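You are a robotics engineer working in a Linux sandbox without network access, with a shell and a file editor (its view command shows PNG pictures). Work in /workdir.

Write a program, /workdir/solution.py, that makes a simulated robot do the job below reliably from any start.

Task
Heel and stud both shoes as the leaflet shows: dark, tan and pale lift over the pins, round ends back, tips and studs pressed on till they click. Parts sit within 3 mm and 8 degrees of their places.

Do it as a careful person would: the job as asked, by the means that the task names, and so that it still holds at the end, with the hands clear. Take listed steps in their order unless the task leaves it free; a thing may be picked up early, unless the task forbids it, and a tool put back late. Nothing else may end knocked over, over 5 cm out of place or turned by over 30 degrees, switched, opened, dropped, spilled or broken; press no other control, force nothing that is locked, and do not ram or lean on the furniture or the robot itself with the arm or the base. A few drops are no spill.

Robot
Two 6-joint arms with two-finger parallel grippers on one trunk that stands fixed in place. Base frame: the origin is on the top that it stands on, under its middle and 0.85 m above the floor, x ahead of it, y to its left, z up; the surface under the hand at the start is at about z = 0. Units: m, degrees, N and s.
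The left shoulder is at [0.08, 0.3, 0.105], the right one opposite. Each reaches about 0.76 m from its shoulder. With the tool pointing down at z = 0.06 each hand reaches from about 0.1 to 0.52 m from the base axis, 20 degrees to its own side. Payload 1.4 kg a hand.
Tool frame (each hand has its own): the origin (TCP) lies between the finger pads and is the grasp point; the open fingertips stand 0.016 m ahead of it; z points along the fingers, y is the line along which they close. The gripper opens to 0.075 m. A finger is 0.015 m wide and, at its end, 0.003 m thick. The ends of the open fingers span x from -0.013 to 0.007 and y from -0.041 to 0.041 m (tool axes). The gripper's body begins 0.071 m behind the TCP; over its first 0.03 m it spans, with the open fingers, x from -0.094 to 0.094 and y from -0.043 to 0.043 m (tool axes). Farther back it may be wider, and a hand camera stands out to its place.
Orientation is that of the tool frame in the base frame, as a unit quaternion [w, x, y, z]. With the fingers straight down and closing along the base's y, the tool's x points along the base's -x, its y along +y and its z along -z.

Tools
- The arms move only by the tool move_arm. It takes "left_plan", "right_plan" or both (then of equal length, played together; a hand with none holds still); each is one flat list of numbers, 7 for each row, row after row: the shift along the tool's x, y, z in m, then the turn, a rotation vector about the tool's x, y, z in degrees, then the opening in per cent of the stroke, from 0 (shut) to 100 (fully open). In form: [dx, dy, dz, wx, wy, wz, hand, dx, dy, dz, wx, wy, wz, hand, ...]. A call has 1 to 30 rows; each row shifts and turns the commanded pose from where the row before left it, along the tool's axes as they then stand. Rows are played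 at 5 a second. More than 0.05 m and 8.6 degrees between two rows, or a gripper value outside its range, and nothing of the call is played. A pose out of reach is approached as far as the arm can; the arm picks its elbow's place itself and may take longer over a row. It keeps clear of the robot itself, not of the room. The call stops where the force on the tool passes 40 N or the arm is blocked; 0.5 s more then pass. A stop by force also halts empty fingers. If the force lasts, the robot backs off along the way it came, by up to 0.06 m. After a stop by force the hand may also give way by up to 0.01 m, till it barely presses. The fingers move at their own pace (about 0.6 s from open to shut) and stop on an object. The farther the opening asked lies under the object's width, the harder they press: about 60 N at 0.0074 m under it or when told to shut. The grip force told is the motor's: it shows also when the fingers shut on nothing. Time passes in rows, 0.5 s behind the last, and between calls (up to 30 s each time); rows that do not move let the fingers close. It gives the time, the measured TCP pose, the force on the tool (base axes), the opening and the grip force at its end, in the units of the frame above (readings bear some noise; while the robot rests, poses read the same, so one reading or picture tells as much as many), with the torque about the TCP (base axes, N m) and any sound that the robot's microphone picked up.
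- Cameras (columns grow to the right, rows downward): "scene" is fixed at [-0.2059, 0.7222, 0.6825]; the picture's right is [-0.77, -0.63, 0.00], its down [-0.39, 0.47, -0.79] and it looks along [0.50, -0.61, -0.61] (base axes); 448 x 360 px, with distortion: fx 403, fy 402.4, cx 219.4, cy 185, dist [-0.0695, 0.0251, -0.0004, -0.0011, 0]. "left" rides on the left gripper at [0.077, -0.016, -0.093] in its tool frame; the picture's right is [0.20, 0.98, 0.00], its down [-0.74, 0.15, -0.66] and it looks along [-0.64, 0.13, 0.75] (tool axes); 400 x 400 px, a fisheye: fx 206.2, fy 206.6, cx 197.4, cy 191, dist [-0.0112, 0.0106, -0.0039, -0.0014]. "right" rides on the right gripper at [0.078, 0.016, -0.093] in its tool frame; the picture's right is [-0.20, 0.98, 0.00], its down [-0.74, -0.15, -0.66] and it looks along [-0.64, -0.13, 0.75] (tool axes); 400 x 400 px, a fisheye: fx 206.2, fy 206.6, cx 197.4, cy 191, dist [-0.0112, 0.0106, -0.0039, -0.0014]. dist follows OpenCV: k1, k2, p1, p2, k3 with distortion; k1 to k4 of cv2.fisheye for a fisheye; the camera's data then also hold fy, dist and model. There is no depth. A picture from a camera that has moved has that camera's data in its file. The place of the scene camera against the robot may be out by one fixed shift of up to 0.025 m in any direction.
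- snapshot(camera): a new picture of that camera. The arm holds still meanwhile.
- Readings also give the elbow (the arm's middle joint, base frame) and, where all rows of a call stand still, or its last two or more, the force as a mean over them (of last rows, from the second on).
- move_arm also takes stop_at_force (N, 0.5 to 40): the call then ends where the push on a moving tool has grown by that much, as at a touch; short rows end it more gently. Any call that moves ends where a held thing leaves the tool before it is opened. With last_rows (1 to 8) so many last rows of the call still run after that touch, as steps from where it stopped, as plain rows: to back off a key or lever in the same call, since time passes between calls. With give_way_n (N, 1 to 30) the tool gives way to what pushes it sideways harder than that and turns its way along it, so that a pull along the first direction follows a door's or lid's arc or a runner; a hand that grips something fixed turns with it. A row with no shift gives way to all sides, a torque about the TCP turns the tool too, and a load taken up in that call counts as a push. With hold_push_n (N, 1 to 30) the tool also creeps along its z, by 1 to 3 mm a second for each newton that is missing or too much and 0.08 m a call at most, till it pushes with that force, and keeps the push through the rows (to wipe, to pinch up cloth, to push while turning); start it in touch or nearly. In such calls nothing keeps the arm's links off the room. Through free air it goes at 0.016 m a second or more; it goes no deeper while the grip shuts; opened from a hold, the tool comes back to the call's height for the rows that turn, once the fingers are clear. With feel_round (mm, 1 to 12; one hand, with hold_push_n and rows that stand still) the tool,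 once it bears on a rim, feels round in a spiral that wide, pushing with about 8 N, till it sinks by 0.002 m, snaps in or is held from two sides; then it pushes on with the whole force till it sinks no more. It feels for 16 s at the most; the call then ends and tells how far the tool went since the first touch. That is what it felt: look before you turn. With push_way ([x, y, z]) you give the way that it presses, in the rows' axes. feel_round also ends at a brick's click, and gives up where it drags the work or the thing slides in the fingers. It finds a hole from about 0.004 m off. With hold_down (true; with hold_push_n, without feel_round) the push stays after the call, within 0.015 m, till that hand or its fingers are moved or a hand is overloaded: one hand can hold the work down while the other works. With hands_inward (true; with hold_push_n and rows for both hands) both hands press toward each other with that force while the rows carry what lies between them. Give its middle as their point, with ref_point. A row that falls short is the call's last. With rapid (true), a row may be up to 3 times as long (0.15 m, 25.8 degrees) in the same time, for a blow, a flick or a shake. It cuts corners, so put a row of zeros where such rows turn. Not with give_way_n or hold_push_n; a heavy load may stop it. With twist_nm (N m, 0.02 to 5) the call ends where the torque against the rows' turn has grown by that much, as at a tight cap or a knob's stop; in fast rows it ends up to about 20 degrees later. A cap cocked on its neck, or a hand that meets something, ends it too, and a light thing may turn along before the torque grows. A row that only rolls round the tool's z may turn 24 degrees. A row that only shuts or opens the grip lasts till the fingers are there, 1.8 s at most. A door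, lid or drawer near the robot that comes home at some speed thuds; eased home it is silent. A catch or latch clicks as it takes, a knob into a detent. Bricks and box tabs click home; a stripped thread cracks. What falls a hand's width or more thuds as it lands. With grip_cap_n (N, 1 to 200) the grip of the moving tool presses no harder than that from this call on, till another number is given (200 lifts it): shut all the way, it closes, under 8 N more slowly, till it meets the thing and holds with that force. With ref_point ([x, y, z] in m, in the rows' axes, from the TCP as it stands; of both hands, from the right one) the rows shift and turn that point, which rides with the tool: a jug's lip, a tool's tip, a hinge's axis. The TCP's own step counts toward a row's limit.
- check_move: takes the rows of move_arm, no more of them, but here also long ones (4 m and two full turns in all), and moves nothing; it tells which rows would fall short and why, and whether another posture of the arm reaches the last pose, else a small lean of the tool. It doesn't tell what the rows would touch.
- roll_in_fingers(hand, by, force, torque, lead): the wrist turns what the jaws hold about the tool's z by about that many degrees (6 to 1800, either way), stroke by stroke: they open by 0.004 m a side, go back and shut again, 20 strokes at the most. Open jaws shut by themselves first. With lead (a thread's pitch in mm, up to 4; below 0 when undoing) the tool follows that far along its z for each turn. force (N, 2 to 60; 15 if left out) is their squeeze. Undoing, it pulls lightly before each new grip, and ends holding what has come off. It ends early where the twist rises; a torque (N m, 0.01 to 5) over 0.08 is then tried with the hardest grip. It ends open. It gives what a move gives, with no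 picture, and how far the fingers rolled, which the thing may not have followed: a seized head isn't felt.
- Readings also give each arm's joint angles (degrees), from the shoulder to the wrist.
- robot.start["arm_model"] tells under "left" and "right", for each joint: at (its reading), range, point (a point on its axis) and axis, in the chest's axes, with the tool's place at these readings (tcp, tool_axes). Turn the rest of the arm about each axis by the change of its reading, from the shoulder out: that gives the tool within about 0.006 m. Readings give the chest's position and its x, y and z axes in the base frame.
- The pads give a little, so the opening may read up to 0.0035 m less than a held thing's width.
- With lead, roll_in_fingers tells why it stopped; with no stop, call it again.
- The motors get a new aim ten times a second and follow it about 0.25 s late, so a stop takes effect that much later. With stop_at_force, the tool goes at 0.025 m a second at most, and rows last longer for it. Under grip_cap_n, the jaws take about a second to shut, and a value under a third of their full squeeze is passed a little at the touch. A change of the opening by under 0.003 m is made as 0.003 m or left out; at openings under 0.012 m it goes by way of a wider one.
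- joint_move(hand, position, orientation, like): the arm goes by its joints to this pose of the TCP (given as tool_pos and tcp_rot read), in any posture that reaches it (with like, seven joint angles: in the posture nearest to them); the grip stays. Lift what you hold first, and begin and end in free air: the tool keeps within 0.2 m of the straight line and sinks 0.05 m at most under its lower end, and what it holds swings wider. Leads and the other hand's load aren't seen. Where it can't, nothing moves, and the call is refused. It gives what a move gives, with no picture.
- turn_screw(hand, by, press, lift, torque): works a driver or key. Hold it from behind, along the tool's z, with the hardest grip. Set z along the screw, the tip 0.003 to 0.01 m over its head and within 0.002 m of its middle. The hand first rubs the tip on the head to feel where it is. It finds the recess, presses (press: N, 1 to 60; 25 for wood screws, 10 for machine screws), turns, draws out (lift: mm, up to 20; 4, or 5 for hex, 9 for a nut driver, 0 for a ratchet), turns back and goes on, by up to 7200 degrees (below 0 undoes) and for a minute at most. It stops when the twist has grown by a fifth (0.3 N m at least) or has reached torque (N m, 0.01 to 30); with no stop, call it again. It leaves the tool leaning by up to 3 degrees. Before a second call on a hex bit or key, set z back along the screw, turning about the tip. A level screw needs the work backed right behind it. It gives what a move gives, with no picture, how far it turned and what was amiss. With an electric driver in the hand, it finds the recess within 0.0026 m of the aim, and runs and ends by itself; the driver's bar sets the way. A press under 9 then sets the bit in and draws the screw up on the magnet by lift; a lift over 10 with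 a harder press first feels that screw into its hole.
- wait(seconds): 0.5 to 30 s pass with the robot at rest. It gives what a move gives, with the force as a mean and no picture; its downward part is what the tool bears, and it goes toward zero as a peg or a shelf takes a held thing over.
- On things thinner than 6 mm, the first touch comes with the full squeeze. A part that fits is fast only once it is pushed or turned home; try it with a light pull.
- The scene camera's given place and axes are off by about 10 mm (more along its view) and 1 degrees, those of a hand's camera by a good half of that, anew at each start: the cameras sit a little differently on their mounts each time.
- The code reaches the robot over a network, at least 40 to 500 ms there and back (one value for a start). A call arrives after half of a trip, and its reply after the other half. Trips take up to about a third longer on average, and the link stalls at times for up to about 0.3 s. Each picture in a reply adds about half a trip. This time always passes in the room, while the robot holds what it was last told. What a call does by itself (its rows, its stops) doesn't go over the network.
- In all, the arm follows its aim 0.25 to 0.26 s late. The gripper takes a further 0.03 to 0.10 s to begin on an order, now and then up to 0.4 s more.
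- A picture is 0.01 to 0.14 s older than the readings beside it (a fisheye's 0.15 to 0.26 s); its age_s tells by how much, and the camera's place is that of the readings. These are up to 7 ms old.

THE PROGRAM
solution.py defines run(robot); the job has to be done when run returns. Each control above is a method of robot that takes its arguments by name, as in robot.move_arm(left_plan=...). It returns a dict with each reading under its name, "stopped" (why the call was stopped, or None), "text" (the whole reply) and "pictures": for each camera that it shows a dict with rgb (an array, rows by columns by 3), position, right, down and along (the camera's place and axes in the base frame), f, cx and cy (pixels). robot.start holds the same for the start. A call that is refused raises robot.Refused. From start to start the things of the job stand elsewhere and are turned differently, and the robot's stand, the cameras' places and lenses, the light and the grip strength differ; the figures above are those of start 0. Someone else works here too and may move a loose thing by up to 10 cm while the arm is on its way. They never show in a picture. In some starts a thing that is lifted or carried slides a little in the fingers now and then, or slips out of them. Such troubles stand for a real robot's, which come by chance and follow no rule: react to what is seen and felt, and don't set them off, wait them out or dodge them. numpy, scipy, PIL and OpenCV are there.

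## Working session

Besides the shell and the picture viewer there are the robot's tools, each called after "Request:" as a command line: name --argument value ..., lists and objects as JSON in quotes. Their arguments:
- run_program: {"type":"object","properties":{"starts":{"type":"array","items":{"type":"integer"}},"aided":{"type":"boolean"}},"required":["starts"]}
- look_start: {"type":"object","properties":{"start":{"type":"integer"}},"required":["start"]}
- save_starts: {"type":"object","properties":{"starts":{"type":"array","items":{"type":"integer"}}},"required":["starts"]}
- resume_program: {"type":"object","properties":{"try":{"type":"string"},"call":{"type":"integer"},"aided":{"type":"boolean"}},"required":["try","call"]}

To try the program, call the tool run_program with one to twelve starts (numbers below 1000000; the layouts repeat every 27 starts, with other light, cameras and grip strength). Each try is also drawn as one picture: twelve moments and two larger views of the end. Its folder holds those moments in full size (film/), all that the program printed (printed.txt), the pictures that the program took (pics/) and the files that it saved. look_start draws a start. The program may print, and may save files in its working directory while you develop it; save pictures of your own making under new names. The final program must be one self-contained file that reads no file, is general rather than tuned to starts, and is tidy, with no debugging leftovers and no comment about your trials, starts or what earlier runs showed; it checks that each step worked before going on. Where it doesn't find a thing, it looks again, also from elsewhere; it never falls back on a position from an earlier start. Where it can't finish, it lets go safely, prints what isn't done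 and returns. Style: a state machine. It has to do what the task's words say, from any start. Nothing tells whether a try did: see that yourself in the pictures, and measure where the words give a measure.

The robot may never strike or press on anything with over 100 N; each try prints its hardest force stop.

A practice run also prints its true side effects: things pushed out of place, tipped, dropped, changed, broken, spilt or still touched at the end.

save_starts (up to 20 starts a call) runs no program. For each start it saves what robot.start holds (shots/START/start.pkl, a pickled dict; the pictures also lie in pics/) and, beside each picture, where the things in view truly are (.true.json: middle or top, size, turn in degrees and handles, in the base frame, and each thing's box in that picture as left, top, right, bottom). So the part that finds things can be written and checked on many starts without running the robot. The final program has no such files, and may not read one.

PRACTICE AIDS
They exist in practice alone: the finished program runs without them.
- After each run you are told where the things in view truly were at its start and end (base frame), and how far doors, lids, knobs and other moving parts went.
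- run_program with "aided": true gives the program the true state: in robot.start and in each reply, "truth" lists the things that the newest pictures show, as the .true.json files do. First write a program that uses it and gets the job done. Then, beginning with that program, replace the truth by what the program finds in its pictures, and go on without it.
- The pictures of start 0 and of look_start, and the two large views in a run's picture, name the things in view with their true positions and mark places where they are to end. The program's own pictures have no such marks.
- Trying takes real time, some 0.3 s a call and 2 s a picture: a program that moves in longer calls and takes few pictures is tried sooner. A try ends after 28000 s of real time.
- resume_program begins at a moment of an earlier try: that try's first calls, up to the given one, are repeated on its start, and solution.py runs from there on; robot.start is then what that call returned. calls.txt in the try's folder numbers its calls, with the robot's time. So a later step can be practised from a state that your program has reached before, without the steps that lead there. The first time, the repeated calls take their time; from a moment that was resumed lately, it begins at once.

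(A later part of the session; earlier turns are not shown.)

Request:
run_program --starts '[141,143,153,155,83,162,164,166,169,174,177,181]' --aided true

```text
start 141: the program ran to its end; ended at 1090 s after 817 calls; force stops 0; side effects: none; picture: runs/035_start141/film.png
truly, at the start (base frame, m): shoe jack middle [0.279, 0.045, 0.07], turned -92.0 degrees; dark heel lift middle [0.239, 0.28, 0.013], turned -144.0 degrees; tan heel lift middle [0.36, 0.363, 0.013], turned -90.0 degrees; pale heel lift middle [0.445, 0.363, 0.013], turned -90.0 degrees; dark heel lift middle [0.359, 0.268, 0.013], turned -90.0 degrees; tan heel lift middle [0.444, 0.268, 0.013], turned -90.0 degrees; pale heel lift middle [0.235, 0.471, 0.013], turned 140.0 degrees; rubber heel tip middle [0.317, 0.458, 0.013], turned -90.0 degrees; sole stud middle [0.27, -0.247, 0.02], turned -90.0 degrees; sole stud middle [0.301, -0.278, 0.016], turned 89.0 degrees; sole stud middle [0.408, -0.373, 0.008], turned 126.0 degrees; rubber heel tip middle [0.415, 0.453, 0.013], turned 4.0 degrees; sole stud middle [0.315, -0.41, 0.008], turned 153.0 degrees; sole stud middle [0.396, -0.322, 0.008], turned 62.0 degrees; sole stud middle [0.357, -0.405, 0.008], turned 21.0 degrees; sole stud middle [0.376, -0.154, 0.008], turned -42.0 degrees
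truly, at the end (base frame, m): shoe jack middle [0.279, 0.045, 0.07], turned -92.0 degrees; dark heel lift middle [0.186, -0.052, 0.11], turned -92.0 degrees; tan heel lift middle [0.187, -0.052, 0.12], turned -91.0 degrees; pale heel lift middle [0.196, 0.148, 0.13], turned -92.0 degrees; dark heel lift middle [0.194, 0.148, 0.11], turned -92.0 degrees; tan heel lift middle [0.196, 0.148, 0.12], turned -92.0 degrees; pale heel lift middle [0.188, -0.051, 0.13], turned -92.0 degrees; rubber heel tip middle [0.189, -0.052, 0.14], turned -92.0 degrees; sole stud middle [0.342, -0.04, 0.137], turned -147.0 degrees; sole stud middle [0.308, 0.164, 0.137], turned -34.0 degrees; sole stud middle [0.35, 0.16, 0.137], turned 142.0 degrees; sole stud middle [0.34, -0.076, 0.137], turned 120.0 degrees; rubber heel tip middle [0.197, 0.148, 0.14], turned -93.0 degrees; sole stud middle [0.298, -0.077, 0.137], turned -142.0 degrees; sole stud middle [0.348, 0.124, 0.137], turned 125.0 degrees; sole stud middle [0.3, -0.035, 0.137], turned 162.0 degrees
truly, parts that move: eyelet press ram slides from 0 (shut) to 22 (open) mm: -0 at the start, -0 to -0 on the way, -0 at the end
Both shoes are heeled and studded.
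real 1735 robot 1090 cpu 126 {'back_off': 3, 'grasp': 24, 'turn': 8, 'fit': 16, 'tap': 4, 'change_over': 1}

start 143: the program ran to its end; ended at 1170 s after 849 calls; force stops 0; side effects: none; picture: runs/035_start143/film.png
truly, at the start (base frame, m): shoe jack middle [0.235, 0.058, 0.07], turned -90.0 degrees; dark heel lift middle [0.197, 0.349, 0.013], turned 73.0 degrees; tan heel lift middle [0.31, 0.363, 0.013], turned -90.0 degrees; pale heel lift middle [0.395, 0.363, 0.013], turned -90.0 degrees; dark heel lift middle [0.309, 0.268, 0.013], turned -90.0 degrees; tan heel lift middle [0.394, 0.268, 0.013], turned -90.0 degrees; pale heel lift middle [0.228, 0.268, 0.013], turned -90.0 degrees; rubber heel tip middle [0.197, 0.476, 0.013], turned 145.0 degrees; sole stud middle [0.257, -0.214, 0.016], turned 52.0 degrees; sole stud middle [0.253, -0.298, 0.017], turned -92.0 degrees; sole stud middle [0.318, -0.391, 0.008], turned -121.0 degrees; rubber heel tip middle [0.357, 0.458, 0.013], turned -90.0 degrees; sole stud middle [0.373, -0.398, 0.008], turned -19.0 degrees; sole stud middle [0.343, -0.193, 0.008], turned -113.0 degrees; label printer print button middle [0.54, -0.305, 0.07], slid to -0.0 (shut 0.0, open 0.002); shoe leaflet middle [0.55, 0.258, 0.133], turned -90.0 degrees
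truly, at the end (base frame, m): shoe jack middle [0.235, 0.058, 0.07], turned -90.0 degrees; dark heel lift middle [0.146, 0.158, 0.11], turned -90.0 degrees; tan heel lift middle [0.147, -0.042, 0.12], turned -90.0 degrees; pale heel lift middle [0.148, 0.158, 0.13], turned -90.0 degrees; dark heel lift middle [0.147, -0.042, 0.11], turned -90.0 degrees; tan heel lift middle [0.147, 0.158, 0.12], turned -89.0 degrees; pale heel lift middle [0.148, -0.042, 0.13], turned -90.0 degrees; rubber heel tip middle [0.149, 0.158, 0.14], turned -89.0 degrees; sole stud middle [0.301, -0.024, 0.137], turned -22.0 degrees; sole stud middle [0.301, 0.176, 0.137], turned -40.0 degrees; rubber heel tip middle [0.149, -0.042, 0.14], turned -90.0 degrees; sole stud middle [0.259, 0.179, 0.137], turned -64.0 degrees; heel board middle [0.31, 0.363, 0.004], turned -90.0 degrees; stud board middle [0.255, -0.272, 0.009], turned -91.0 degrees; eyelet press ram middle [0.32, -0.48, 0.109], slid to -0.0 (shut 0.0, open 0.022); eyelet press lever middle [0.295, -0.48, 0.299], turned to -0.0 degrees (shut 0.0, open 50.0)
truly, parts that move: label printer print button slides from 0 (shut) to 2 (open) mm: -0 at the start, -0 to -0 on the way, -0 at the end; eyelet press ram slides from 0 (shut) to 22 (open) mm: -0 at the start, -0 to -0 on the way, -0 at the end; label printer power switch turns from -7 (shut) to 7 (open) degrees: -7 at the start, -7 to -7 on the way, -7 at the end; parcel scale tare button slides from 0 (shut) to 2 (open) mm: -0 at the start, -0 to -0 on the way, -0 at the end; eyelet press lever turns from 0 (shut) to 50 (open) degrees: -0 at the start, -0 to -0 on the way, -0 at the end
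Both shoes are heeled and studded.
real 1843 robot 1170 cpu 140 {'rethink': 1, 'grasp': 25, 'turn': 9, 'fit': 18, 'tap': 4, 'change_over': 1}

start 153: the program ran to its end; ended at 1479 s after 1002 calls; force stops 0; side effects: none; picture: runs/035_start153/film.png
truly, at the start (base frame, m): shoe jack middle [0.235, 0.058, 0.07], turned -90.0 degrees; dark heel lift middle [0.189, 0.35, 0.013], turned 32.0 degrees; tan heel lift middle [0.223, 0.25, 0.013], turned -80.0 degrees; pale heel lift middle [0.395, 0.363, 0.013], turned -90.0 degrees; dark heel lift middle [0.308, 0.282, 0.013], turned 0.0 degrees; tan heel lift middle [0.39, 0.288, 0.013], turned -177.0 degrees; pale heel lift middle [0.242, 0.469, 0.013], turned -100.0 degrees; rubber heel tip middle [0.134, 0.239, 0.005], turned 176.0 degrees; sole stud middle [0.161, -0.148, 0.008], turned 144.0 degrees; sole stud middle [0.151, -0.215, 0.008], turned -59.0 degrees; sole stud middle [0.354, -0.316, 0.008], turned 107.0 degrees; rubber heel tip middle [0.329, 0.466, 0.013], turned 179.0 degrees; sole stud middle [0.385, -0.367, 0.008], turned 37.0 degrees; sole stud middle [0.369, -0.233, 0.008], turned -173.0 degrees; sole stud middle [0.318, -0.156, 0.008], turned -133.0 degrees; sole stud middle [0.262, -0.158, 0.008], turned 21.0 degrees
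truly, at the end (base frame, m): shoe jack middle [0.235, 0.058, 0.07], turned -90.0 degrees; dark heel lift middle [0.146, -0.042, 0.11], turned -90.0 degrees; tan heel lift middle [0.148, -0.042, 0.12], turned -90.0 degrees; pale heel lift middle [0.149, 0.158, 0.13], turned -89.0 degrees; dark heel lift middle [0.146, 0.158, 0.11], turned -89.0 degrees; tan heel lift middle [0.147, 0.158, 0.12], turned -89.0 degrees; pale heel lift middle [0.148, -0.042, 0.13], turned -90.0 degrees; rubber heel tip middle [0.149, -0.042, 0.14], turned -90.0 degrees; sole stud middle [0.259, -0.021, 0.137], turned -57.0 degrees; sole stud middle [0.259, -0.063, 0.137], turned -123.0 degrees; sole stud middle [0.301, -0.06, 0.137], turned 17.0 degrees; sole stud middle [0.301, 0.176, 0.137], turned 176.0 degrees; rubber heel tip middle [0.149, 0.158, 0.14], turned -90.0 degrees; sole stud middle [0.259, 0.137, 0.137], turned 125.0 degrees; sole stud middle [0.259, 0.179, 0.137], turned -113.0 degrees; sole stud middle [0.301, 0.14, 0.137], turned -101.0 degrees
truly, parts that move: eyelet press ram slides from 0 (shut) to 22 (open) mm: -0 at the start, -0 to -0 on the way, -0 at the end; label printer print button slides from 0 (shut) to 2 (open) mm: -0 at the start, -0 to -0 on the way, -0 at the end; parcel scale tare button slides from 0 (shut) to 2 (open) mm: -0 at the start, -0 to -0 on the way, -0 at the end; label printer power switch turns from -7 (shut) to 7 (open) degrees: -7 at the start, -7 to -7 on the way, -7 at the end
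Both shoes are heeled and studded.
real 2250 robot 1479 cpu 172 {'rethink': 2, 'grasp': 29, 'turn': 12, 'fit': 21, 'tap': 4, 'recover': 1, 'change_over': 1}

start 155: the program ran to its end; ended at 812 s after 563 calls; force stops 0; side effects: none; picture: runs/035_start155/film.png
truly, at the start (base frame, m): shoe jack middle [0.285, 0.058, 0.07], turned -90.0 degrees; dark heel lift middle [0.23, 0.357, 0.012], turned 69.0 degrees; tan heel lift middle [0.374, 0.377, 0.013], turned 80.0 degrees; pale heel lift middle [0.446, 0.363, 0.013], turned -90.0 degrees; dark heel lift middle [0.357, 0.287, 0.013], turned -73.0 degrees; tan heel lift middle [0.445, 0.268, 0.013], turned -90.0 degrees; pale heel lift middle [0.266, 0.255, 0.013], turned -171.0 degrees; rubber heel tip middle [0.317, 0.458, 0.013], turned -90.0 degrees; sole stud middle [0.27, -0.197, 0.02], turned -90.0 degrees; sole stud middle [0.236, -0.235, 0.016], turned -126.0 degrees; sole stud middle [0.27, -0.297, 0.02], turned -90.0 degrees; sole stud middle [0.307, -0.39, 0.008], turned -44.0 degrees; rubber heel tip middle [0.425, 0.462, 0.013], turned 88.0 degrees; sole stud middle [0.418, -0.242, 0.008], turned 160.0 degrees; sole stud middle [0.372, -0.337, 0.016], turned 92.0 degrees; sole stud middle [0.402, -0.289, 0.008], turned -128.0 degrees
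truly, at the end (base frame, m): shoe jack middle [0.285, 0.058, 0.07], turned -90.0 degrees; dark heel lift middle [0.197, 0.158, 0.11], turned -90.0 degrees; tan heel lift middle [0.197, 0.158, 0.12], turned -90.0 degrees; pale heel lift middle [0.198, 0.158, 0.13], turned -90.0 degrees; dark heel lift middle [0.196, -0.042, 0.11], turned -90.0 degrees; tan heel lift middle [0.197, -0.042, 0.12], turned -89.0 degrees; pale heel lift middle [0.198, -0.042, 0.13], turned -90.0 degrees; rubber heel tip middle [0.199, -0.042, 0.14], turned -90.0 degrees; sole stud middle [0.351, 0.14, 0.137], turned -64.0 degrees; sole stud middle [0.351, -0.024, 0.137], turned -28.0 degrees; rubber heel tip middle [0.199, 0.158, 0.14], turned -89.0 degrees; sole stud middle [0.351, 0.176, 0.137], turned -147.0 degrees; sole stud middle [0.309, 0.179, 0.137], turned 161.0 degrees; sole stud middle [0.309, 0.137, 0.137], turned -74.0 degrees; sole stud middle [0.351, -0.06, 0.137], turned 31.0 degrees; stud board middle [0.304, -0.273, 0.009], turned -90.0 degrees
truly, parts that move: eyelet press ram slides from 0 (shut) to 22 (open) mm: -0 at the start, -0 to -0 on the way, -0 at the end
Both shoes are heeled and studded.
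real 1306 robot 812 cpu 70 {'grasp': 18, 'turn': 2, 'fit': 16, 'change_over': 1}

start 83: the program ran to its end; ended at 1211 s after 979 calls; force stops 0; side effects: none; picture: runs/035_start83/film.png
truly, at the start (base frame, m): shoe jack middle [0.278, 0.057, 0.07], turned -87.0 degrees; dark heel lift middle [0.174, 0.373, 0.005], turned -152.0 degrees; tan heel lift middle [0.361, 0.363, 0.013], turned -90.0 degrees; pale heel lift middle [0.446, 0.363, 0.013], turned -90.0 degrees; dark heel lift middle [0.36, 0.268, 0.013], turned -90.0 degrees; tan heel lift middle [0.445, 0.268, 0.013], turned -90.0 degrees; pale heel lift middle [0.278, 0.268, 0.013], turned -90.0 degrees; rubber heel tip middle [0.317, 0.458, 0.013], turned -90.0 degrees; sole stud middle [0.201, -0.213, 0.008], turned -152.0 degrees; sole stud middle [0.303, -0.252, 0.017], turned -89.0 degrees; sole stud middle [0.303, -0.208, 0.017], turned 94.0 degrees; sole stud middle [0.42, -0.327, 0.008], turned 107.0 degrees; rubber heel tip middle [0.407, 0.458, 0.013], turned -90.0 degrees; sole stud middle [0.407, -0.356, 0.008], turned -153.0 degrees; sole stud middle [0.218, -0.15, 0.008], turned 126.0 degrees; sole stud middle [0.317, -0.41, 0.01], turned -7.0 degrees
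truly, at the end (base frame, m): shoe jack middle [0.278, 0.056, 0.07], turned -87.0 degrees; dark heel lift middle [0.194, -0.047, 0.11], turned -87.0 degrees; tan heel lift middle [0.195, -0.047, 0.12], turned -87.0 degrees; pale heel lift middle [0.196, -0.048, 0.13], turned -87.0 degrees; rubber heel tip middle [0.197, -0.047, 0.14], turned -87.0 degrees; sole stud middle [0.348, -0.022, 0.137], turned 109.0 degrees; sole stud middle [0.298, 0.136, 0.137], turned -28.0 degrees; sole stud middle [0.34, 0.141, 0.137], turned 160.0 degrees; sole stud middle [0.349, -0.058, 0.137], turned 105.0 degrees; sole stud middle [0.296, 0.178, 0.137], turned 111.0 degrees; stud board middle [0.305, -0.272, 0.009], turned -90.0 degrees; heel board middle [0.36, 0.363, 0.004], turned -90.0 degrees; eyelet press ram middle [0.37, -0.48, 0.109], slid to -0.0 (shut 0.0, open 0.022); eyelet press lever middle [0.345, -0.48, 0.299], turned to -0.0 degrees (shut 0.0, open 50.0); ball of yarn middle [0.28, 0.58, 0.03], turned 90.0 degrees; shoe leaflet middle [0.6, 0.258, 0.133], turned -90.0 degrees
truly, parts that move: label printer print button slides from 0 (shut) to 2 (open) mm: -0 at the start, -0 to -0 on the way, -0 at the end; parcel scale tare button slides from 0 (shut) to 2 (open) mm: -0 at the start, -0 to -0 on the way, -0 at the end; work table third drawer slides from 0 (shut) to 296 (open) mm: 0 at the start, 0 to 0 on the way, 0 at the end; label printer power switch turns from -7 (shut) to 7 (open) degrees: -7 at the start, -7 to -7 on the way, -7 at the end; eyelet press ram slides from 0 (shut) to 22 (open) mm: -0 at the start, -0 to -0 on the way, -0 at the end; eyelet press lever turns from 0 (shut) to 50 (open) degrees: -0 at the start, -0 to -0 on the way, -0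 at the end
Both shoes are heeled and studded.
real 1953 robot 1211 cpu 181 {'search': 1, 'rethink': 4, 'back_off': 2, 'grasp': 30, 'turn': 14, 'fit': 17, 'tap': 4, 'change_over': 1}

start 162: the program ran to its end; ended at 1374 s after 1140 calls; force stops 0; side effects: none; picture: runs/035_start162/film.png
truly, at the start (base frame, m): shoe jack middle [0.235, 0.058, 0.07], turned -90.0 degrees; dark heel lift middle [0.171, 0.415, 0.01], turned -176.0 degrees; tan heel lift middle [0.268, 0.351, 0.013], turned -106.0 degrees; pale heel lift middle [0.395, 0.363, 0.013], turned -90.0 degrees; dark heel lift middle [0.309, 0.268, 0.013], turned -90.0 degrees; tan heel lift middle [0.394, 0.268, 0.013], turned -90.0 degrees; pale heel lift middle [0.228, 0.268, 0.013], turned -90.0 degrees; rubber heel tip middle [0.274, 0.442, 0.013], turned 44.0 degrees; sole stud middle [0.249, -0.22, 0.016], turned -133.0 degrees; sole stud middle [0.148, -0.218, 0.008], turned 173.0 degrees; sole stud middle [0.188, -0.174, 0.016], turned 101.0 degrees; sole stud middle [0.371, -0.157, 0.008], turned -109.0 degrees; rubber heel tip middle [0.357, 0.458, 0.013], turned -90.0 degrees; sole stud middle [0.364, -0.321, 0.008], turned 48.0 degrees; sole stud middle [0.367, -0.244, 0.008], turned -81.0 degrees; sole stud middle [0.245, -0.403, 0.008], turned -95.0 degrees
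truly, at the end (base frame, m): shoe jack middle [0.235, 0.058, 0.07], turned -90.0 degrees; dark heel lift middle [0.146, -0.042, 0.11], turned -90.0 degrees; tan heel lift middle [0.148, -0.042, 0.12], turned -90.0 degrees; pale heel lift middle [0.148, 0.158, 0.13], turned -90.0 degrees; dark heel lift middle [0.147, 0.158, 0.11], turned -90.0 degrees; tan heel lift middle [0.147, 0.158, 0.12], turned -89.0 degrees; pale heel lift middle [0.148, -0.042, 0.13], turned -90.0 degrees; rubber heel tip middle [0.149, 0.158, 0.14], turned -90.0 degrees; sole stud middle [0.259, 0.137, 0.137], turned -74.0 degrees; sole stud middle [0.259, -0.063, 0.137], turned 58.0 degrees; sole stud middle [0.301, -0.024, 0.137], turned 143.0 degrees; sole stud middle [0.259, 0.179, 0.137], turned -72.0 degrees; rubber heel tip middle [0.149, -0.042, 0.14], turned -90.0 degrees; sole stud middle [0.301, -0.06, 0.137], turned -72.0 degrees; sole stud middle [0.301, 0.14, 0.137], turned -25.0 degrees; sole stud middle [0.301, 0.176, 0.137], turned 12.0 degrees
truly, parts that move: label printer power switch turns from -7 (shut) to 7 (open) degrees: -7 at the start, -7 to -7 on the way, -7 at the end; eyelet press ram slides from 0 (shut) to 22 (open) mm: -0 at the start, -0 to -0 on the way, -0 at the end; parcel scale tare button slides from 0 (shut) to 2 (open) mm: -0 at the start, -0 to -0 on the way, -0 at the end
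Both shoes are heeled and studded.
real 2327 robot 1374 cpu 211 {'rethink': 4, 'back_off': 3, 'forget': 2, 'grasp': 29, 'turn': 12, 'fit': 27, 'tap': 4, 'change_over': 1}

start 164: the program ran to its end; ended at 1590 s after 1117 calls; force stops 0; side effects: none; picture: runs/035_start164/film.png
truly, at the start (base frame, m): shoe jack middle [0.278, 0.057, 0.07], turned -87.0 degrees; dark heel lift middle [0.174, 0.373, 0.005], turned -152.0 degrees; tan heel lift middle [0.361, 0.363, 0.013], turned -90.0 degrees; pale heel lift middle [0.446, 0.363, 0.013], turned -90.0 degrees; dark heel lift middle [0.36, 0.268, 0.013], turned -90.0 degrees; tan heel lift middle [0.445, 0.268, 0.013], turned -90.0 degrees; pale heel lift middle [0.278, 0.268, 0.013], turned -90.0 degrees; rubber heel tip middle [0.317, 0.458, 0.013], turned -90.0 degrees; sole stud middle [0.201, -0.213, 0.008], turned -152.0 degrees; sole stud middle [0.303, -0.252, 0.017], turned -89.0 degrees; sole stud middle [0.303, -0.208, 0.017], turned 94.0 degrees; sole stud middle [0.42, -0.327, 0.008], turned 107.0 degrees; rubber heel tip middle [0.407, 0.458, 0.013], turned -90.0 degrees; sole stud middle [0.407, -0.356, 0.008], turned -153.0 degrees; sole stud middle [0.218, -0.15, 0.008], turned 126.0 degrees; sole stud middle [0.317, -0.41, 0.01], turned -7.0 degrees
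truly, at the end (base frame, m): shoe jack middle [0.278, 0.056, 0.07], turned -87.0 degrees; dark heel lift middle [0.195, -0.047, 0.11], turned -88.0 degrees; tan heel lift middle [0.195, -0.047, 0.12], turned -87.0 degrees; pale heel lift middle [0.196, -0.048, 0.13], turned -87.0 degrees; dark heel lift middle [0.185, 0.152, 0.11], turned -87.0 degrees; tan heel lift middle [0.186, 0.152, 0.12], turned -87.0 degrees; pale heel lift middle [0.187, 0.152, 0.13], turned -87.0 degrees; rubber heel tip middle [0.197, -0.047, 0.14], turned -87.0 degrees; sole stud middle [0.34, 0.141, 0.137], turned -131.0 degrees; sole stud middle [0.349, -0.058, 0.137], turned 22.0 degrees; rubber heel tip middle [0.188, 0.152, 0.14], turned -88.0 degrees; sole stud middle [0.306, -0.021, 0.137], turned 112.0 degrees; sole stud middle [0.296, 0.178, 0.137], turned 111.0 degrees; sole stud middle [0.317, -0.41, 0.01], turned -7.0 degrees; sole stud middle [0.339, 0.178, 0.137], turned 46.0 degrees; stud board middle [0.305, -0.272, 0.009], turned -90.0 degrees
truly, parts that move: eyelet press ram slides from 0 (shut) to 22 (open) mm: -0 at the start, -0 to -0 on the way, -0 at the end
Not done: stud on the right shoe
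real 2201 robot 1590 cpu 231 {'search': 54, 'rethink': 3, 'forget': 1, 'grasp': 24, 'turn': 9, 'fit': 15, 'tap': 5, 'change_over': 3}

start 166: the program ran to its end; ended at 1353 s after 1007 calls; force stops 0; side effects: none; picture: runs/035_start166/film.png
truly, at the start (base frame, m): shoe jack middle [0.231, 0.053, 0.07], turned -91.0 degrees; dark heel lift middle [0.175, 0.343, 0.011], turned 165.0 degrees; tan heel lift middle [0.311, 0.363, 0.013], turned -90.0 degrees; pale heel lift middle [0.402, 0.34, 0.013], turned -5.0 degrees; dark heel lift middle [0.31, 0.268, 0.013], turned -90.0 degrees; tan heel lift middle [0.394, 0.268, 0.013], turned -90.0 degrees; pale heel lift middle [0.228, 0.268, 0.013], turned -90.0 degrees; rubber heel tip middle [0.19, 0.462, 0.013], turned 92.0 degrees; sole stud middle [0.358, -0.199, 0.008], turned -30.0 degrees; rubber heel tip middle [0.357, 0.458, 0.013], turned -90.0 degrees; sole stud middle [0.277, -0.152, 0.009], turned -177.0 degrees; sole stud middle [0.313, -0.252, 0.015], turned -12.0 degrees; sole stud middle [0.257, -0.303, 0.017], turned -94.0 degrees; label printer print button middle [0.54, -0.305, 0.07], slid to -0.0 (shut 0.0, open 0.002); shoe leaflet middle [0.55, 0.258, 0.133], turned -90.0 degrees; heel board middle [0.31, 0.363, 0.004], turned -90.0 degrees
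truly, at the end (base frame, m): shoe jack middle [0.231, 0.052, 0.07], turned -91.0 degrees; dark heel lift middle [0.141, -0.045, 0.11], turned -91.0 degrees; tan heel lift middle [0.142, -0.046, 0.12], turned -90.0 degrees; pale heel lift middle [0.142, -0.046, 0.13], turned -91.0 degrees; sole stud middle [0.299, 0.133, 0.137], turned 122.0 degrees; rubber heel tip middle [0.144, -0.046, 0.14], turned -91.0 degrees; sole stud middle [0.257, 0.173, 0.137], turned -132.0 degrees; stud board middle [0.254, -0.272, 0.009], turned -90.0 degrees; heel board middle [0.31, 0.363, 0.004], turned -90.0 degrees; eyelet press ram middle [0.32, -0.48, 0.109], slid to -0.0 (shut 0.0, open 0.022); eyelet press lever middle [0.295, -0.48, 0.299], turned to -0.0 degrees (shut 0.0, open 50.0); shoe leaflet middle [0.55, 0.258, 0.133], turned -90.0 degrees; label printer power switch middle [0.54, -0.21, 0.073], turned to -7.0 degrees (shut -7.0, open 7.0); ball of yarn middle [0.23, 0.58, 0.03], turned 90.0 degrees; label printer middle [0.555, -0.26, 0.034], turned -90.0 degrees; label roll middle [0.405, -0.6, 0.031], turned 92.0 degrees
truly, parts that move: label printer print button slides from 0 (shut) to 2 (open) mm: -0 at the start, -0 to -0 on the way, -0 at the end; eyelet press ram slides from 0 (shut) to 22 (open) mm: -0 at the start, -0 to -0 on the way, -0 at the end; label printer power switch turns from -7 (shut) to 7 (open) degrees: -7 at the start, -7 to -7 on the way, -7 at the end; parcel scale tare button slides from 0 (shut) to 2 (open) mm: -0 at the start, -0 to -0 on the way, -0 at the end; work table second drawer slides from 0 (shut) to 296 (open) mm: 0 at the start, 0 to 0 on the way, 0 at the end; work table third drawer slides from 0 (shut) to 296 (open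) mm: 0 at the start, 0 to 0 on the way, 0 at the end; eyelet press lever turns from 0 (shut) to 50 (open) degrees: -0 at the start, -0 to -0 on the way, -0 at the end
Both shoes are heeled and studded.
real 2062 robot 1353 cpu 172 {'rethink': 5, 'back_off': 4, 'grasp': 28, 'turn': 12, 'fit': 16, 'tap': 6, 'recover': 1, 'change_over': 1}

start 169: the program ran to its end; ended at 856 s after 721 calls; force stops 0; side effects: none; picture: runs/035_start169/film.png
truly, at the start (base frame, m): shoe jack middle [0.235, 0.058, 0.07], turned -90.0 degrees; dark heel lift middle [0.186, 0.453, 0.013], turned 168.0 degrees; tan heel lift middle [0.247, 0.362, 0.013], turned 123.0 degrees; pale heel lift middle [0.399, 0.348, 0.013], turned 123.0 degrees; dark heel lift middle [0.309, 0.268, 0.013], turned -90.0 degrees; tan heel lift middle [0.394, 0.268, 0.013], turned -90.0 degrees; pale heel lift middle [0.228, 0.268, 0.013], turned -90.0 degrees; rubber heel tip middle [0.267, 0.458, 0.013], turned -90.0 degrees; sole stud middle [0.176, -0.162, 0.008], turned 99.0 degrees; sole stud middle [0.252, -0.297, 0.016], turned 167.0 degrees; sole stud middle [0.254, -0.248, 0.016], turned -172.0 degrees; sole stud middle [0.144, -0.215, 0.008], turned 83.0 degrees; rubber heel tip middle [0.368, 0.462, 0.013], turned 70.0 degrees; sole stud middle [0.325, -0.149, 0.008], turned 168.0 degrees; sole stud middle [0.249, -0.349, 0.016], turned -137.0 degrees; sole stud middle [0.126, -0.155, 0.008], turned -67.0 degrees
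truly, at the end (base frame, m): shoe jack middle [0.235, 0.058, 0.07], turned -90.0 degrees; dark heel lift middle [0.147, -0.042, 0.11], turned -91.0 degrees; tan heel lift middle [0.147, -0.042, 0.12], turned -90.0 degrees; pale heel lift middle [0.148, -0.042, 0.13], turned -90.0 degrees; dark heel lift middle [0.147, 0.158, 0.11], turned -90.0 degrees; tan heel lift middle [0.147, 0.158, 0.12], turned -89.0 degrees; pale heel lift middle [0.149, 0.158, 0.13], turned -90.0 degrees; rubber heel tip middle [0.149, -0.042, 0.14], turned -90.0 degrees; sole stud middle [0.301, -0.024, 0.137], turned 142.0 degrees; sole stud middle [0.259, 0.179, 0.137], turned -108.0 degrees; sole stud middle [0.259, 0.137, 0.137], turned -102.0 degrees; sole stud middle [0.301, -0.06, 0.137], turned 27.0 degrees; rubber heel tip middle [0.149, 0.158, 0.14], turned -90.0 degrees; sole stud middle [0.259, -0.063, 0.137], turned 165.0 degrees; sole stud middle [0.301, 0.14, 0.137], turned -45.0 degrees; sole stud middle [0.259, -0.021, 0.137], turned -128.0 degrees
Both shoes are heeled and studded.
real 1371 robot 856 cpu 111 {'back_off': 1, 'grasp': 23, 'turn': 7, 'fit': 16, 'tap': 1, 'change_over': 1}

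start 174: the program ran to its end; ended at 905 s after 768 calls; force stops 0; side effects: none; picture: runs/035_start174/film.png
truly, at the start (base frame, m): shoe jack middle [0.235, 0.058, 0.07], turned -90.0 degrees; tan heel lift middle [0.317, 0.456, 0.013], turned 20.0 degrees; pale heel lift middle [0.396, 0.363, 0.013], turned -90.0 degrees; dark heel lift middle [0.315, 0.377, 0.013], turned 10.0 degrees; tan heel lift middle [0.389, 0.288, 0.013], turned 61.0 degrees; pale heel lift middle [0.263, 0.269, 0.013], turned -14.0 degrees; rubber heel tip middle [0.238, 0.449, 0.013], turned 178.0 degrees; sole stud middle [0.249, -0.199, 0.016], turned 25.0 degrees; sole stud middle [0.169, -0.191, 0.008], turned 177.0 degrees; sole stud middle [0.347, -0.36, 0.008], turned -143.0 degrees; rubber heel tip middle [0.231, 0.349, 0.013], turned -41.0 degrees; sole stud middle [0.29, -0.388, 0.008], turned 138.0 degrees; sole stud middle [0.227, -0.392, 0.008], turned -159.0 degrees; sole stud middle [0.187, -0.152, 0.008], turned -43.0 degrees; sole stud middle [0.271, -0.155, 0.008], turned 129.0 degrees; label printer print button middle [0.54, -0.305, 0.07], slid to -0.0 (shut 0.0, open 0.002)
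truly, at the end (base frame, m): shoe jack middle [0.235, 0.058, 0.07], turned -90.0 degrees; dark heel lift middle [0.146, -0.042, 0.11], turned -90.0 degrees; tan heel lift middle [0.147, 0.158, 0.12], turned -89.0 degrees; pale heel lift middle [0.148, 0.157, 0.13], turned -90.0 degrees; dark heel lift middle [0.147, 0.158, 0.11], turned -89.0 degrees; tan heel lift middle [0.147, -0.042, 0.12], turned -89.0 degrees; pale heel lift middle [0.148, -0.043, 0.13], turned -90.0 degrees; rubber heel tip middle [0.149, -0.042, 0.14], turned -90.0 degrees; sole stud middle [0.301, 0.176, 0.137], turned 71.0 degrees; sole stud middle [0.301, -0.024, 0.137], turned 137.0 degrees; sole stud middle [0.301, -0.06, 0.137], turned -20.0 degrees; sole stud middle [0.259, -0.063, 0.137], turned -14.0 degrees; rubber heel tip middle [0.149, 0.158, 0.14], turned -90.0 degrees; sole stud middle [0.259, -0.021, 0.137], turned -51.0 degrees; sole stud middle [0.301, 0.14, 0.137], turned -40.0 degrees; sole stud middle [0.259, 0.179, 0.137], turned -53.0 degrees
truly, parts that move: label printer print button slides from 0 (shut) to 2 (open) mm: -0 at the start, -0 to -0 on the way, -0 at the end
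Both shoes are heeled and studded.
real 1464 robot 905 cpu 121 {'rethink': 1, 'back_off': 3, 'forget': 1, 'grasp': 25, 'turn': 8, 'fit': 16, 'tap': 2, 'change_over': 1}

start 177: the program ran to its end; ended at 1266 s after 836 calls; force stops 0; side effects: none; picture: runs/035_start177/film.png
truly, at the start (base frame, m): shoe jack middle [0.234, 0.058, 0.07], turned -91.0 degrees; dark heel lift middle [0.212, 0.31, 0.013], turned 73.0 degrees; tan heel lift middle [0.31, 0.363, 0.013], turned -90.0 degrees; pale heel lift middle [0.395, 0.389, 0.013], turned -160.0 degrees; dark heel lift middle [0.309, 0.268, 0.013], turned -90.0 degrees; tan heel lift middle [0.394, 0.268, 0.013], turned -90.0 degrees; pale heel lift middle [0.168, 0.466, 0.01], turned -135.0 degrees; rubber heel tip middle [0.257, 0.472, 0.013], turned 30.0 degrees; sole stud middle [0.151, -0.2, 0.008], turned 24.0 degrees; sole stud middle [0.257, -0.217, 0.016], turned -154.0 degrees; sole stud middle [0.22, -0.297, 0.02], turned -90.0 degrees; sole stud middle [0.326, -0.334, 0.016], turned 132.0 degrees; rubber heel tip middle [0.357, 0.458, 0.013], turned -90.0 degrees; sole stud middle [0.349, -0.259, 0.009], turned 90.0 degrees; sole stud middle [0.148, -0.262, 0.008], turned 124.0 degrees; sole stud middle [0.326, -0.225, 0.016], turned -163.0 degrees
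truly, at the end (base frame, m): shoe jack middle [0.234, 0.058, 0.07], turned -91.0 degrees; dark heel lift middle [0.143, -0.04, 0.11], turned -91.0 degrees; tan heel lift middle [0.144, -0.04, 0.12], turned -91.0 degrees; pale heel lift middle [0.149, 0.16, 0.13], turned -90.0 degrees; dark heel lift middle [0.147, 0.159, 0.11], turned -91.0 degrees; tan heel lift middle [0.148, 0.16, 0.12], turned -89.0 degrees; pale heel lift middle [0.145, -0.04, 0.13], turned -91.0 degrees; rubber heel tip middle [0.15, 0.16, 0.14], turned -91.0 degrees; sole stud middle [0.297, -0.061, 0.137], turned 165.0 degrees; sole stud middle [0.298, -0.025, 0.137], turned -172.0 degrees; sole stud middle [0.259, 0.136, 0.137], turned 6.0 degrees; sole stud middle [0.26, 0.178, 0.137], turned -153.0 degrees; rubber heel tip middle [0.146, -0.04, 0.14], turned -91.0 degrees; sole stud middle [0.301, 0.139, 0.137], turned 86.0 degrees; sole stud middle [0.302, 0.175, 0.137], turned -117.0 degrees; heel board middle [0.31, 0.363, 0.004], turned -90.0 degrees
truly, parts that move: eyelet press ram slides from 0 (shut) to 22 (open) mm: -0 at the start, -0 to -0 on the way, -0 at the end; work table third drawer slides from 0 (shut) to 296 (open) mm: 0 at the start, 0 to 0 on the way, 0 at the end; label printer power switch turns from -7 (shut) to 7 (open) degrees: -7 at the start, -7 to -7 on the way, -7 at the end; label printer print button slides from 0 (shut) to 2 (open) mm: -0 at the start, -0 to -0 on the way, -0 at the end; parcel scale tare button slides from 0 (shut) to 2 (open) mm: -0 at the start, -0 to -0 on the way, -0 at the end
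Both shoes are heeled and studded.
real 1915 robot 1266 cpu 141 {'rethink': 2, 'back_off': 1, 'forget': 1, 'grasp': 27, 'turn': 11, 'fit': 17, 'tap': 2, 'recover': 1, 'change_over': 1}

start 181: the program ran to its end; ended at 998 s after 812 calls; force stops 0; side effects: none; picture: runs/035_start181/film.png
truly, at the start (base frame, m): shoe jack middle [0.285, 0.058, 0.07], turned -90.0 degrees; dark heel lift middle [0.184, 0.291, 0.005], turned 131.0 degrees; tan heel lift middle [0.244, 0.471, 0.013], turned -73.0 degrees; pale heel lift middle [0.446, 0.394, 0.013], turned -34.0 degrees; dark heel lift middle [0.359, 0.268, 0.013], turned -90.0 degrees; tan heel lift middle [0.442, 0.287, 0.013], turned 78.0 degrees; pale heel lift middle [0.284, 0.25, 0.013], turned -3.0 degrees; rubber heel tip middle [0.282, 0.359, 0.013], turned -15.0 degrees; sole stud middle [0.188, -0.16, 0.008], turned -99.0 degrees; sole stud middle [0.209, -0.217, 0.008], turned 38.0 degrees; sole stud middle [0.285, -0.197, 0.015], turned 90.0 degrees; sole stud middle [0.37, -0.218, 0.016], turned -66.0 degrees; rubber heel tip middle [0.356, 0.394, 0.013], turned 173.0 degrees; sole stud middle [0.419, -0.154, 0.008], turned 120.0 degrees; sole stud middle [0.401, -0.3, 0.008], turned 25.0 degrees; sole stud middle [0.426, -0.365, 0.008], turned 19.0 degrees
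truly, at the end (base frame, m): shoe jack middle [0.285, 0.058, 0.07], turned -90.0 degrees; dark heel lift middle [0.197, -0.042, 0.11], turned -90.0 degrees; tan heel lift middle [0.197, -0.042, 0.12], turned -90.0 degrees; pale heel lift middle [0.198, 0.158, 0.13], turned -90.0 degrees; dark heel lift middle [0.196, 0.158, 0.11], turned -90.0 degrees; tan heel lift middle [0.198, 0.158, 0.12], turned -89.0 degrees; pale heel lift middle [0.199, -0.042, 0.13], turned -90.0 degrees; sole stud middle [0.351, -0.06, 0.137], turned 12.0 degrees; sole stud middle [0.309, -0.021, 0.137], turned 21.0 degrees; sole stud middle [0.351, -0.024, 0.137], turned 128.0 degrees; sole stud middle [0.351, 0.14, 0.137], turned -27.0 degrees; rubber heel tip middle [0.199, -0.042, 0.14], turned -90.0 degrees; sole stud middle [0.351, 0.176, 0.137], turned 160.0 degrees; sole stud middle [0.309, 0.179, 0.137], turned 94.0 degrees; sole stud middle [0.309, -0.063, 0.137], turned -38.0 degrees; stud board middle [0.297, -0.26, 0.009], turned -90.0 degrees
truly, parts that move: parcel scale tare button slides from 0 (shut) to 2 (open) mm: -0 at the start, -0 to -0 on the way, -0 at the end; eyelet press ram slides from 0 (shut) to 22 (open) mm: -0 at the start, -0 to -0 on the way, -0 at the end; label printer power switch turns from -7 (shut) to 7 (open) degrees: -7 at the start, -7 to -7 on the way, -7 at the end; work table third drawer slides from 0 (shut) to 296 (open) mm: 0 at the start, 0 to 0 on the way, 0 at the end
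Both shoes are heeled and studded.
real 1606 robot 998 cpu 116 {'back_off': 1, 'grasp': 24, 'turn': 8, 'fit': 17, 'tap': 3, 'change_over': 1}
```

```bash
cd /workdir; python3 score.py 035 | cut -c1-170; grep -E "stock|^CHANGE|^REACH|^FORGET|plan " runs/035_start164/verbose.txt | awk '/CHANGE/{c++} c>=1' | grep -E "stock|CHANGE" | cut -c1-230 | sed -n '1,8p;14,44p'
```

```text
035_start141 net 10 OK
035_start143 net 10 OK
035_start153 net 10 OK
035_start155 net 10 OK
035_start162 net 10 OK
035_start164 net 9 ('missing 1', [])
035_start166 net 10 OK
035_start169 net 10 ('missing 1', [])
035_start174 net 10 OK
035_start177 net 10 OK
035_start181 net 10 ('missing 1', [])
035_start83 net 10 OK
Counter({"'snap'": 120, "'thud'": 1, "'pop'": 1})
Counter({'stopped in row 4 (right hand): the arm was blocked (hand on something outside); the commanded pose is now the measured one': 7})
CHANGE_OVER t=383 call=295 todo=8
   stock #315 st(209,-149|0)x1 st(297,-206|90)x1? st(298,-250|90)x1? st(374,-402|90)x1?^ st(192,-212|0)x1
   stock #319 st(209,-149|0)x1 st(300,-205|90)x2 st(300,-249|90)x2? st(377,-401|42)x2? st(195,-210|180)x2
   stock #323 st(209,-149|0)x1 st(300,-205|90)x3 st(300,-250|90)x3? st(376,-402|42)x3? st(195,-210|180)x2
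   stock #327 st(209,-149|0)x1 st(298,-205|90)x3 st(299,-249|90)x3 st(374,-400|0)x3 st(195,-210|180)x2 st(412,-323|58)x1? st(401,-353|180)x1?^
   stock #332 st(209,-149|0)x1 st(298,-205|90)x3 st(299,-249|90)x3 st(374,-400|0)x3 st(195,-210|180)x2 st(412,-323|58)x1? st(401,-354|180)x2 st(314,-406|0)x1?^
   stock #362 st(207,-149|0)x2 st(296,-205|90)x3 st(296,-250|90)x3 st(190,-211|180)x3 st(412,-323|58)x1? st(401,-354|180)x2 st(309,-408|165)x2?
   stock #387 st(207,-149|0)x3 st(296,-205|90)x3 st(194,-211|180)x3 st(412,-323|58)x1? st(401,-354|180)x2 st(309,-408|165)x2? st(404,-253|42)x3
   stock #536 st(402,-353|180)x3 st(309,-408|165)x3? st(512,-310|90)x2? st(298,-205|90)x3 st(85,-379|0)x1?^ st(166,-151|90)x3
   stock #558 st(402,-353|180)x3 st(309,-408|165)x3? st(512,-310|90)x2? st(298,-205|90)x3 st(85,-379|0)x1?^ st(161,-142|42)x3
   stock #597 st(402,-353|180)x3 st(309,-408|165)x3? st(512,-310|90)x2? st(301,-205|90)x3 st(85,-379|0)x1?^
   stock #618 st(402,-353|180)x3 st(309,-408|165)x3? st(512,-310|90)x1? st(85,-379|0)x1?^ st(404,-224|42)x3
   stock #623 st(405,-352|180)x3 st(314,-406|158)x3? st(516,-307|90)x2? st(85,-379|0)x1?^ st(401,-230|42)x3
   stock #650 st(314,-406|158)x3? st(516,-307|90)x2? st(85,-379|0)x1?^ st(401,-230|42)x3 st(169,-141|90)x3
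   stock #671 st(314,-406|158)x3? st(516,-307|90)x2? st(85,-379|0)x1?^ st(401,-230|42)x3 st(170,-142|42)x3
   stock #712 st(314,-406|158)x3? st(516,-307|90)x2? st(85,-379|0)x1?^ st(400,-230|42)x3 st(485,-295|0)x1?^
   stock #739 st(314,-406|158)x3? st(515,-309|90)x3? st(85,-379|0)x1?^ st(407,-231|42)x3
   stock #779 st(314,-406|158)x2? st(514,-308|90)x3? st(85,-379|0)x1?^
   stock #783 st(315,-407|158)x3? st(514,-308|90)x3?
   stock #787 st(315,-407|158)x2? st(514,-308|90)x3?
   stock #791 st(315,-407|158)x2? st(514,-308|90)x3?
   stock #795 st(314,-406|158)x3? st(514,-308|90)x3?
   stock #799 st(314,-406|158)x3? st(514,-308|90)x3?
   stock #803 st(314,-406|158)x3? st(514,-308|90)x3?
   stock #807 st(314,-406|158)x3? st(513,-309|90)x3?
   stock #811 st(314,-406|158)x3? st(513,-309|90)x3?
   stock #815 st(314,-406|158)x3? st(513,-309|90)x3?
   stock #819 st(314,-406|158)x3? st(513,-309|90)x3?
   stock #823 st(314,-406|158)x3? st(513,-309|90)x3?
   stock #827 st(314,-406|158)x3? st(513,-309|90)x3?
   stock #843 st(314,-406|158)x3? st(513,-309|90)x3?
   stock #847 st(314,-406|158)x3? st(513,-309|90)x3? st(525,172|90)x1?^
   stock #851 st(314,-406|158)x3? st(513,-309|90)x3? st(525,172|90)x1?^
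   stock #855 st(314,-406|158)x2? st(513,-309|90)x3? st(525,172|90)x1?^ st(86,-461|0)x1?^
   stock #859 st(314,-406|158)x1? st(513,-309|90)x3? st(525,172|90)x1?^ st(86,-461|0)x1?^
   stock #863 st(513,-309|90)x2? st(525,172|90)x1?^ st(86,-461|0)x1?^
CHANGE_OVER t=1226 call=863 todo=1
   stock #882
   stock #886 st(45,633|0)x1?^
```

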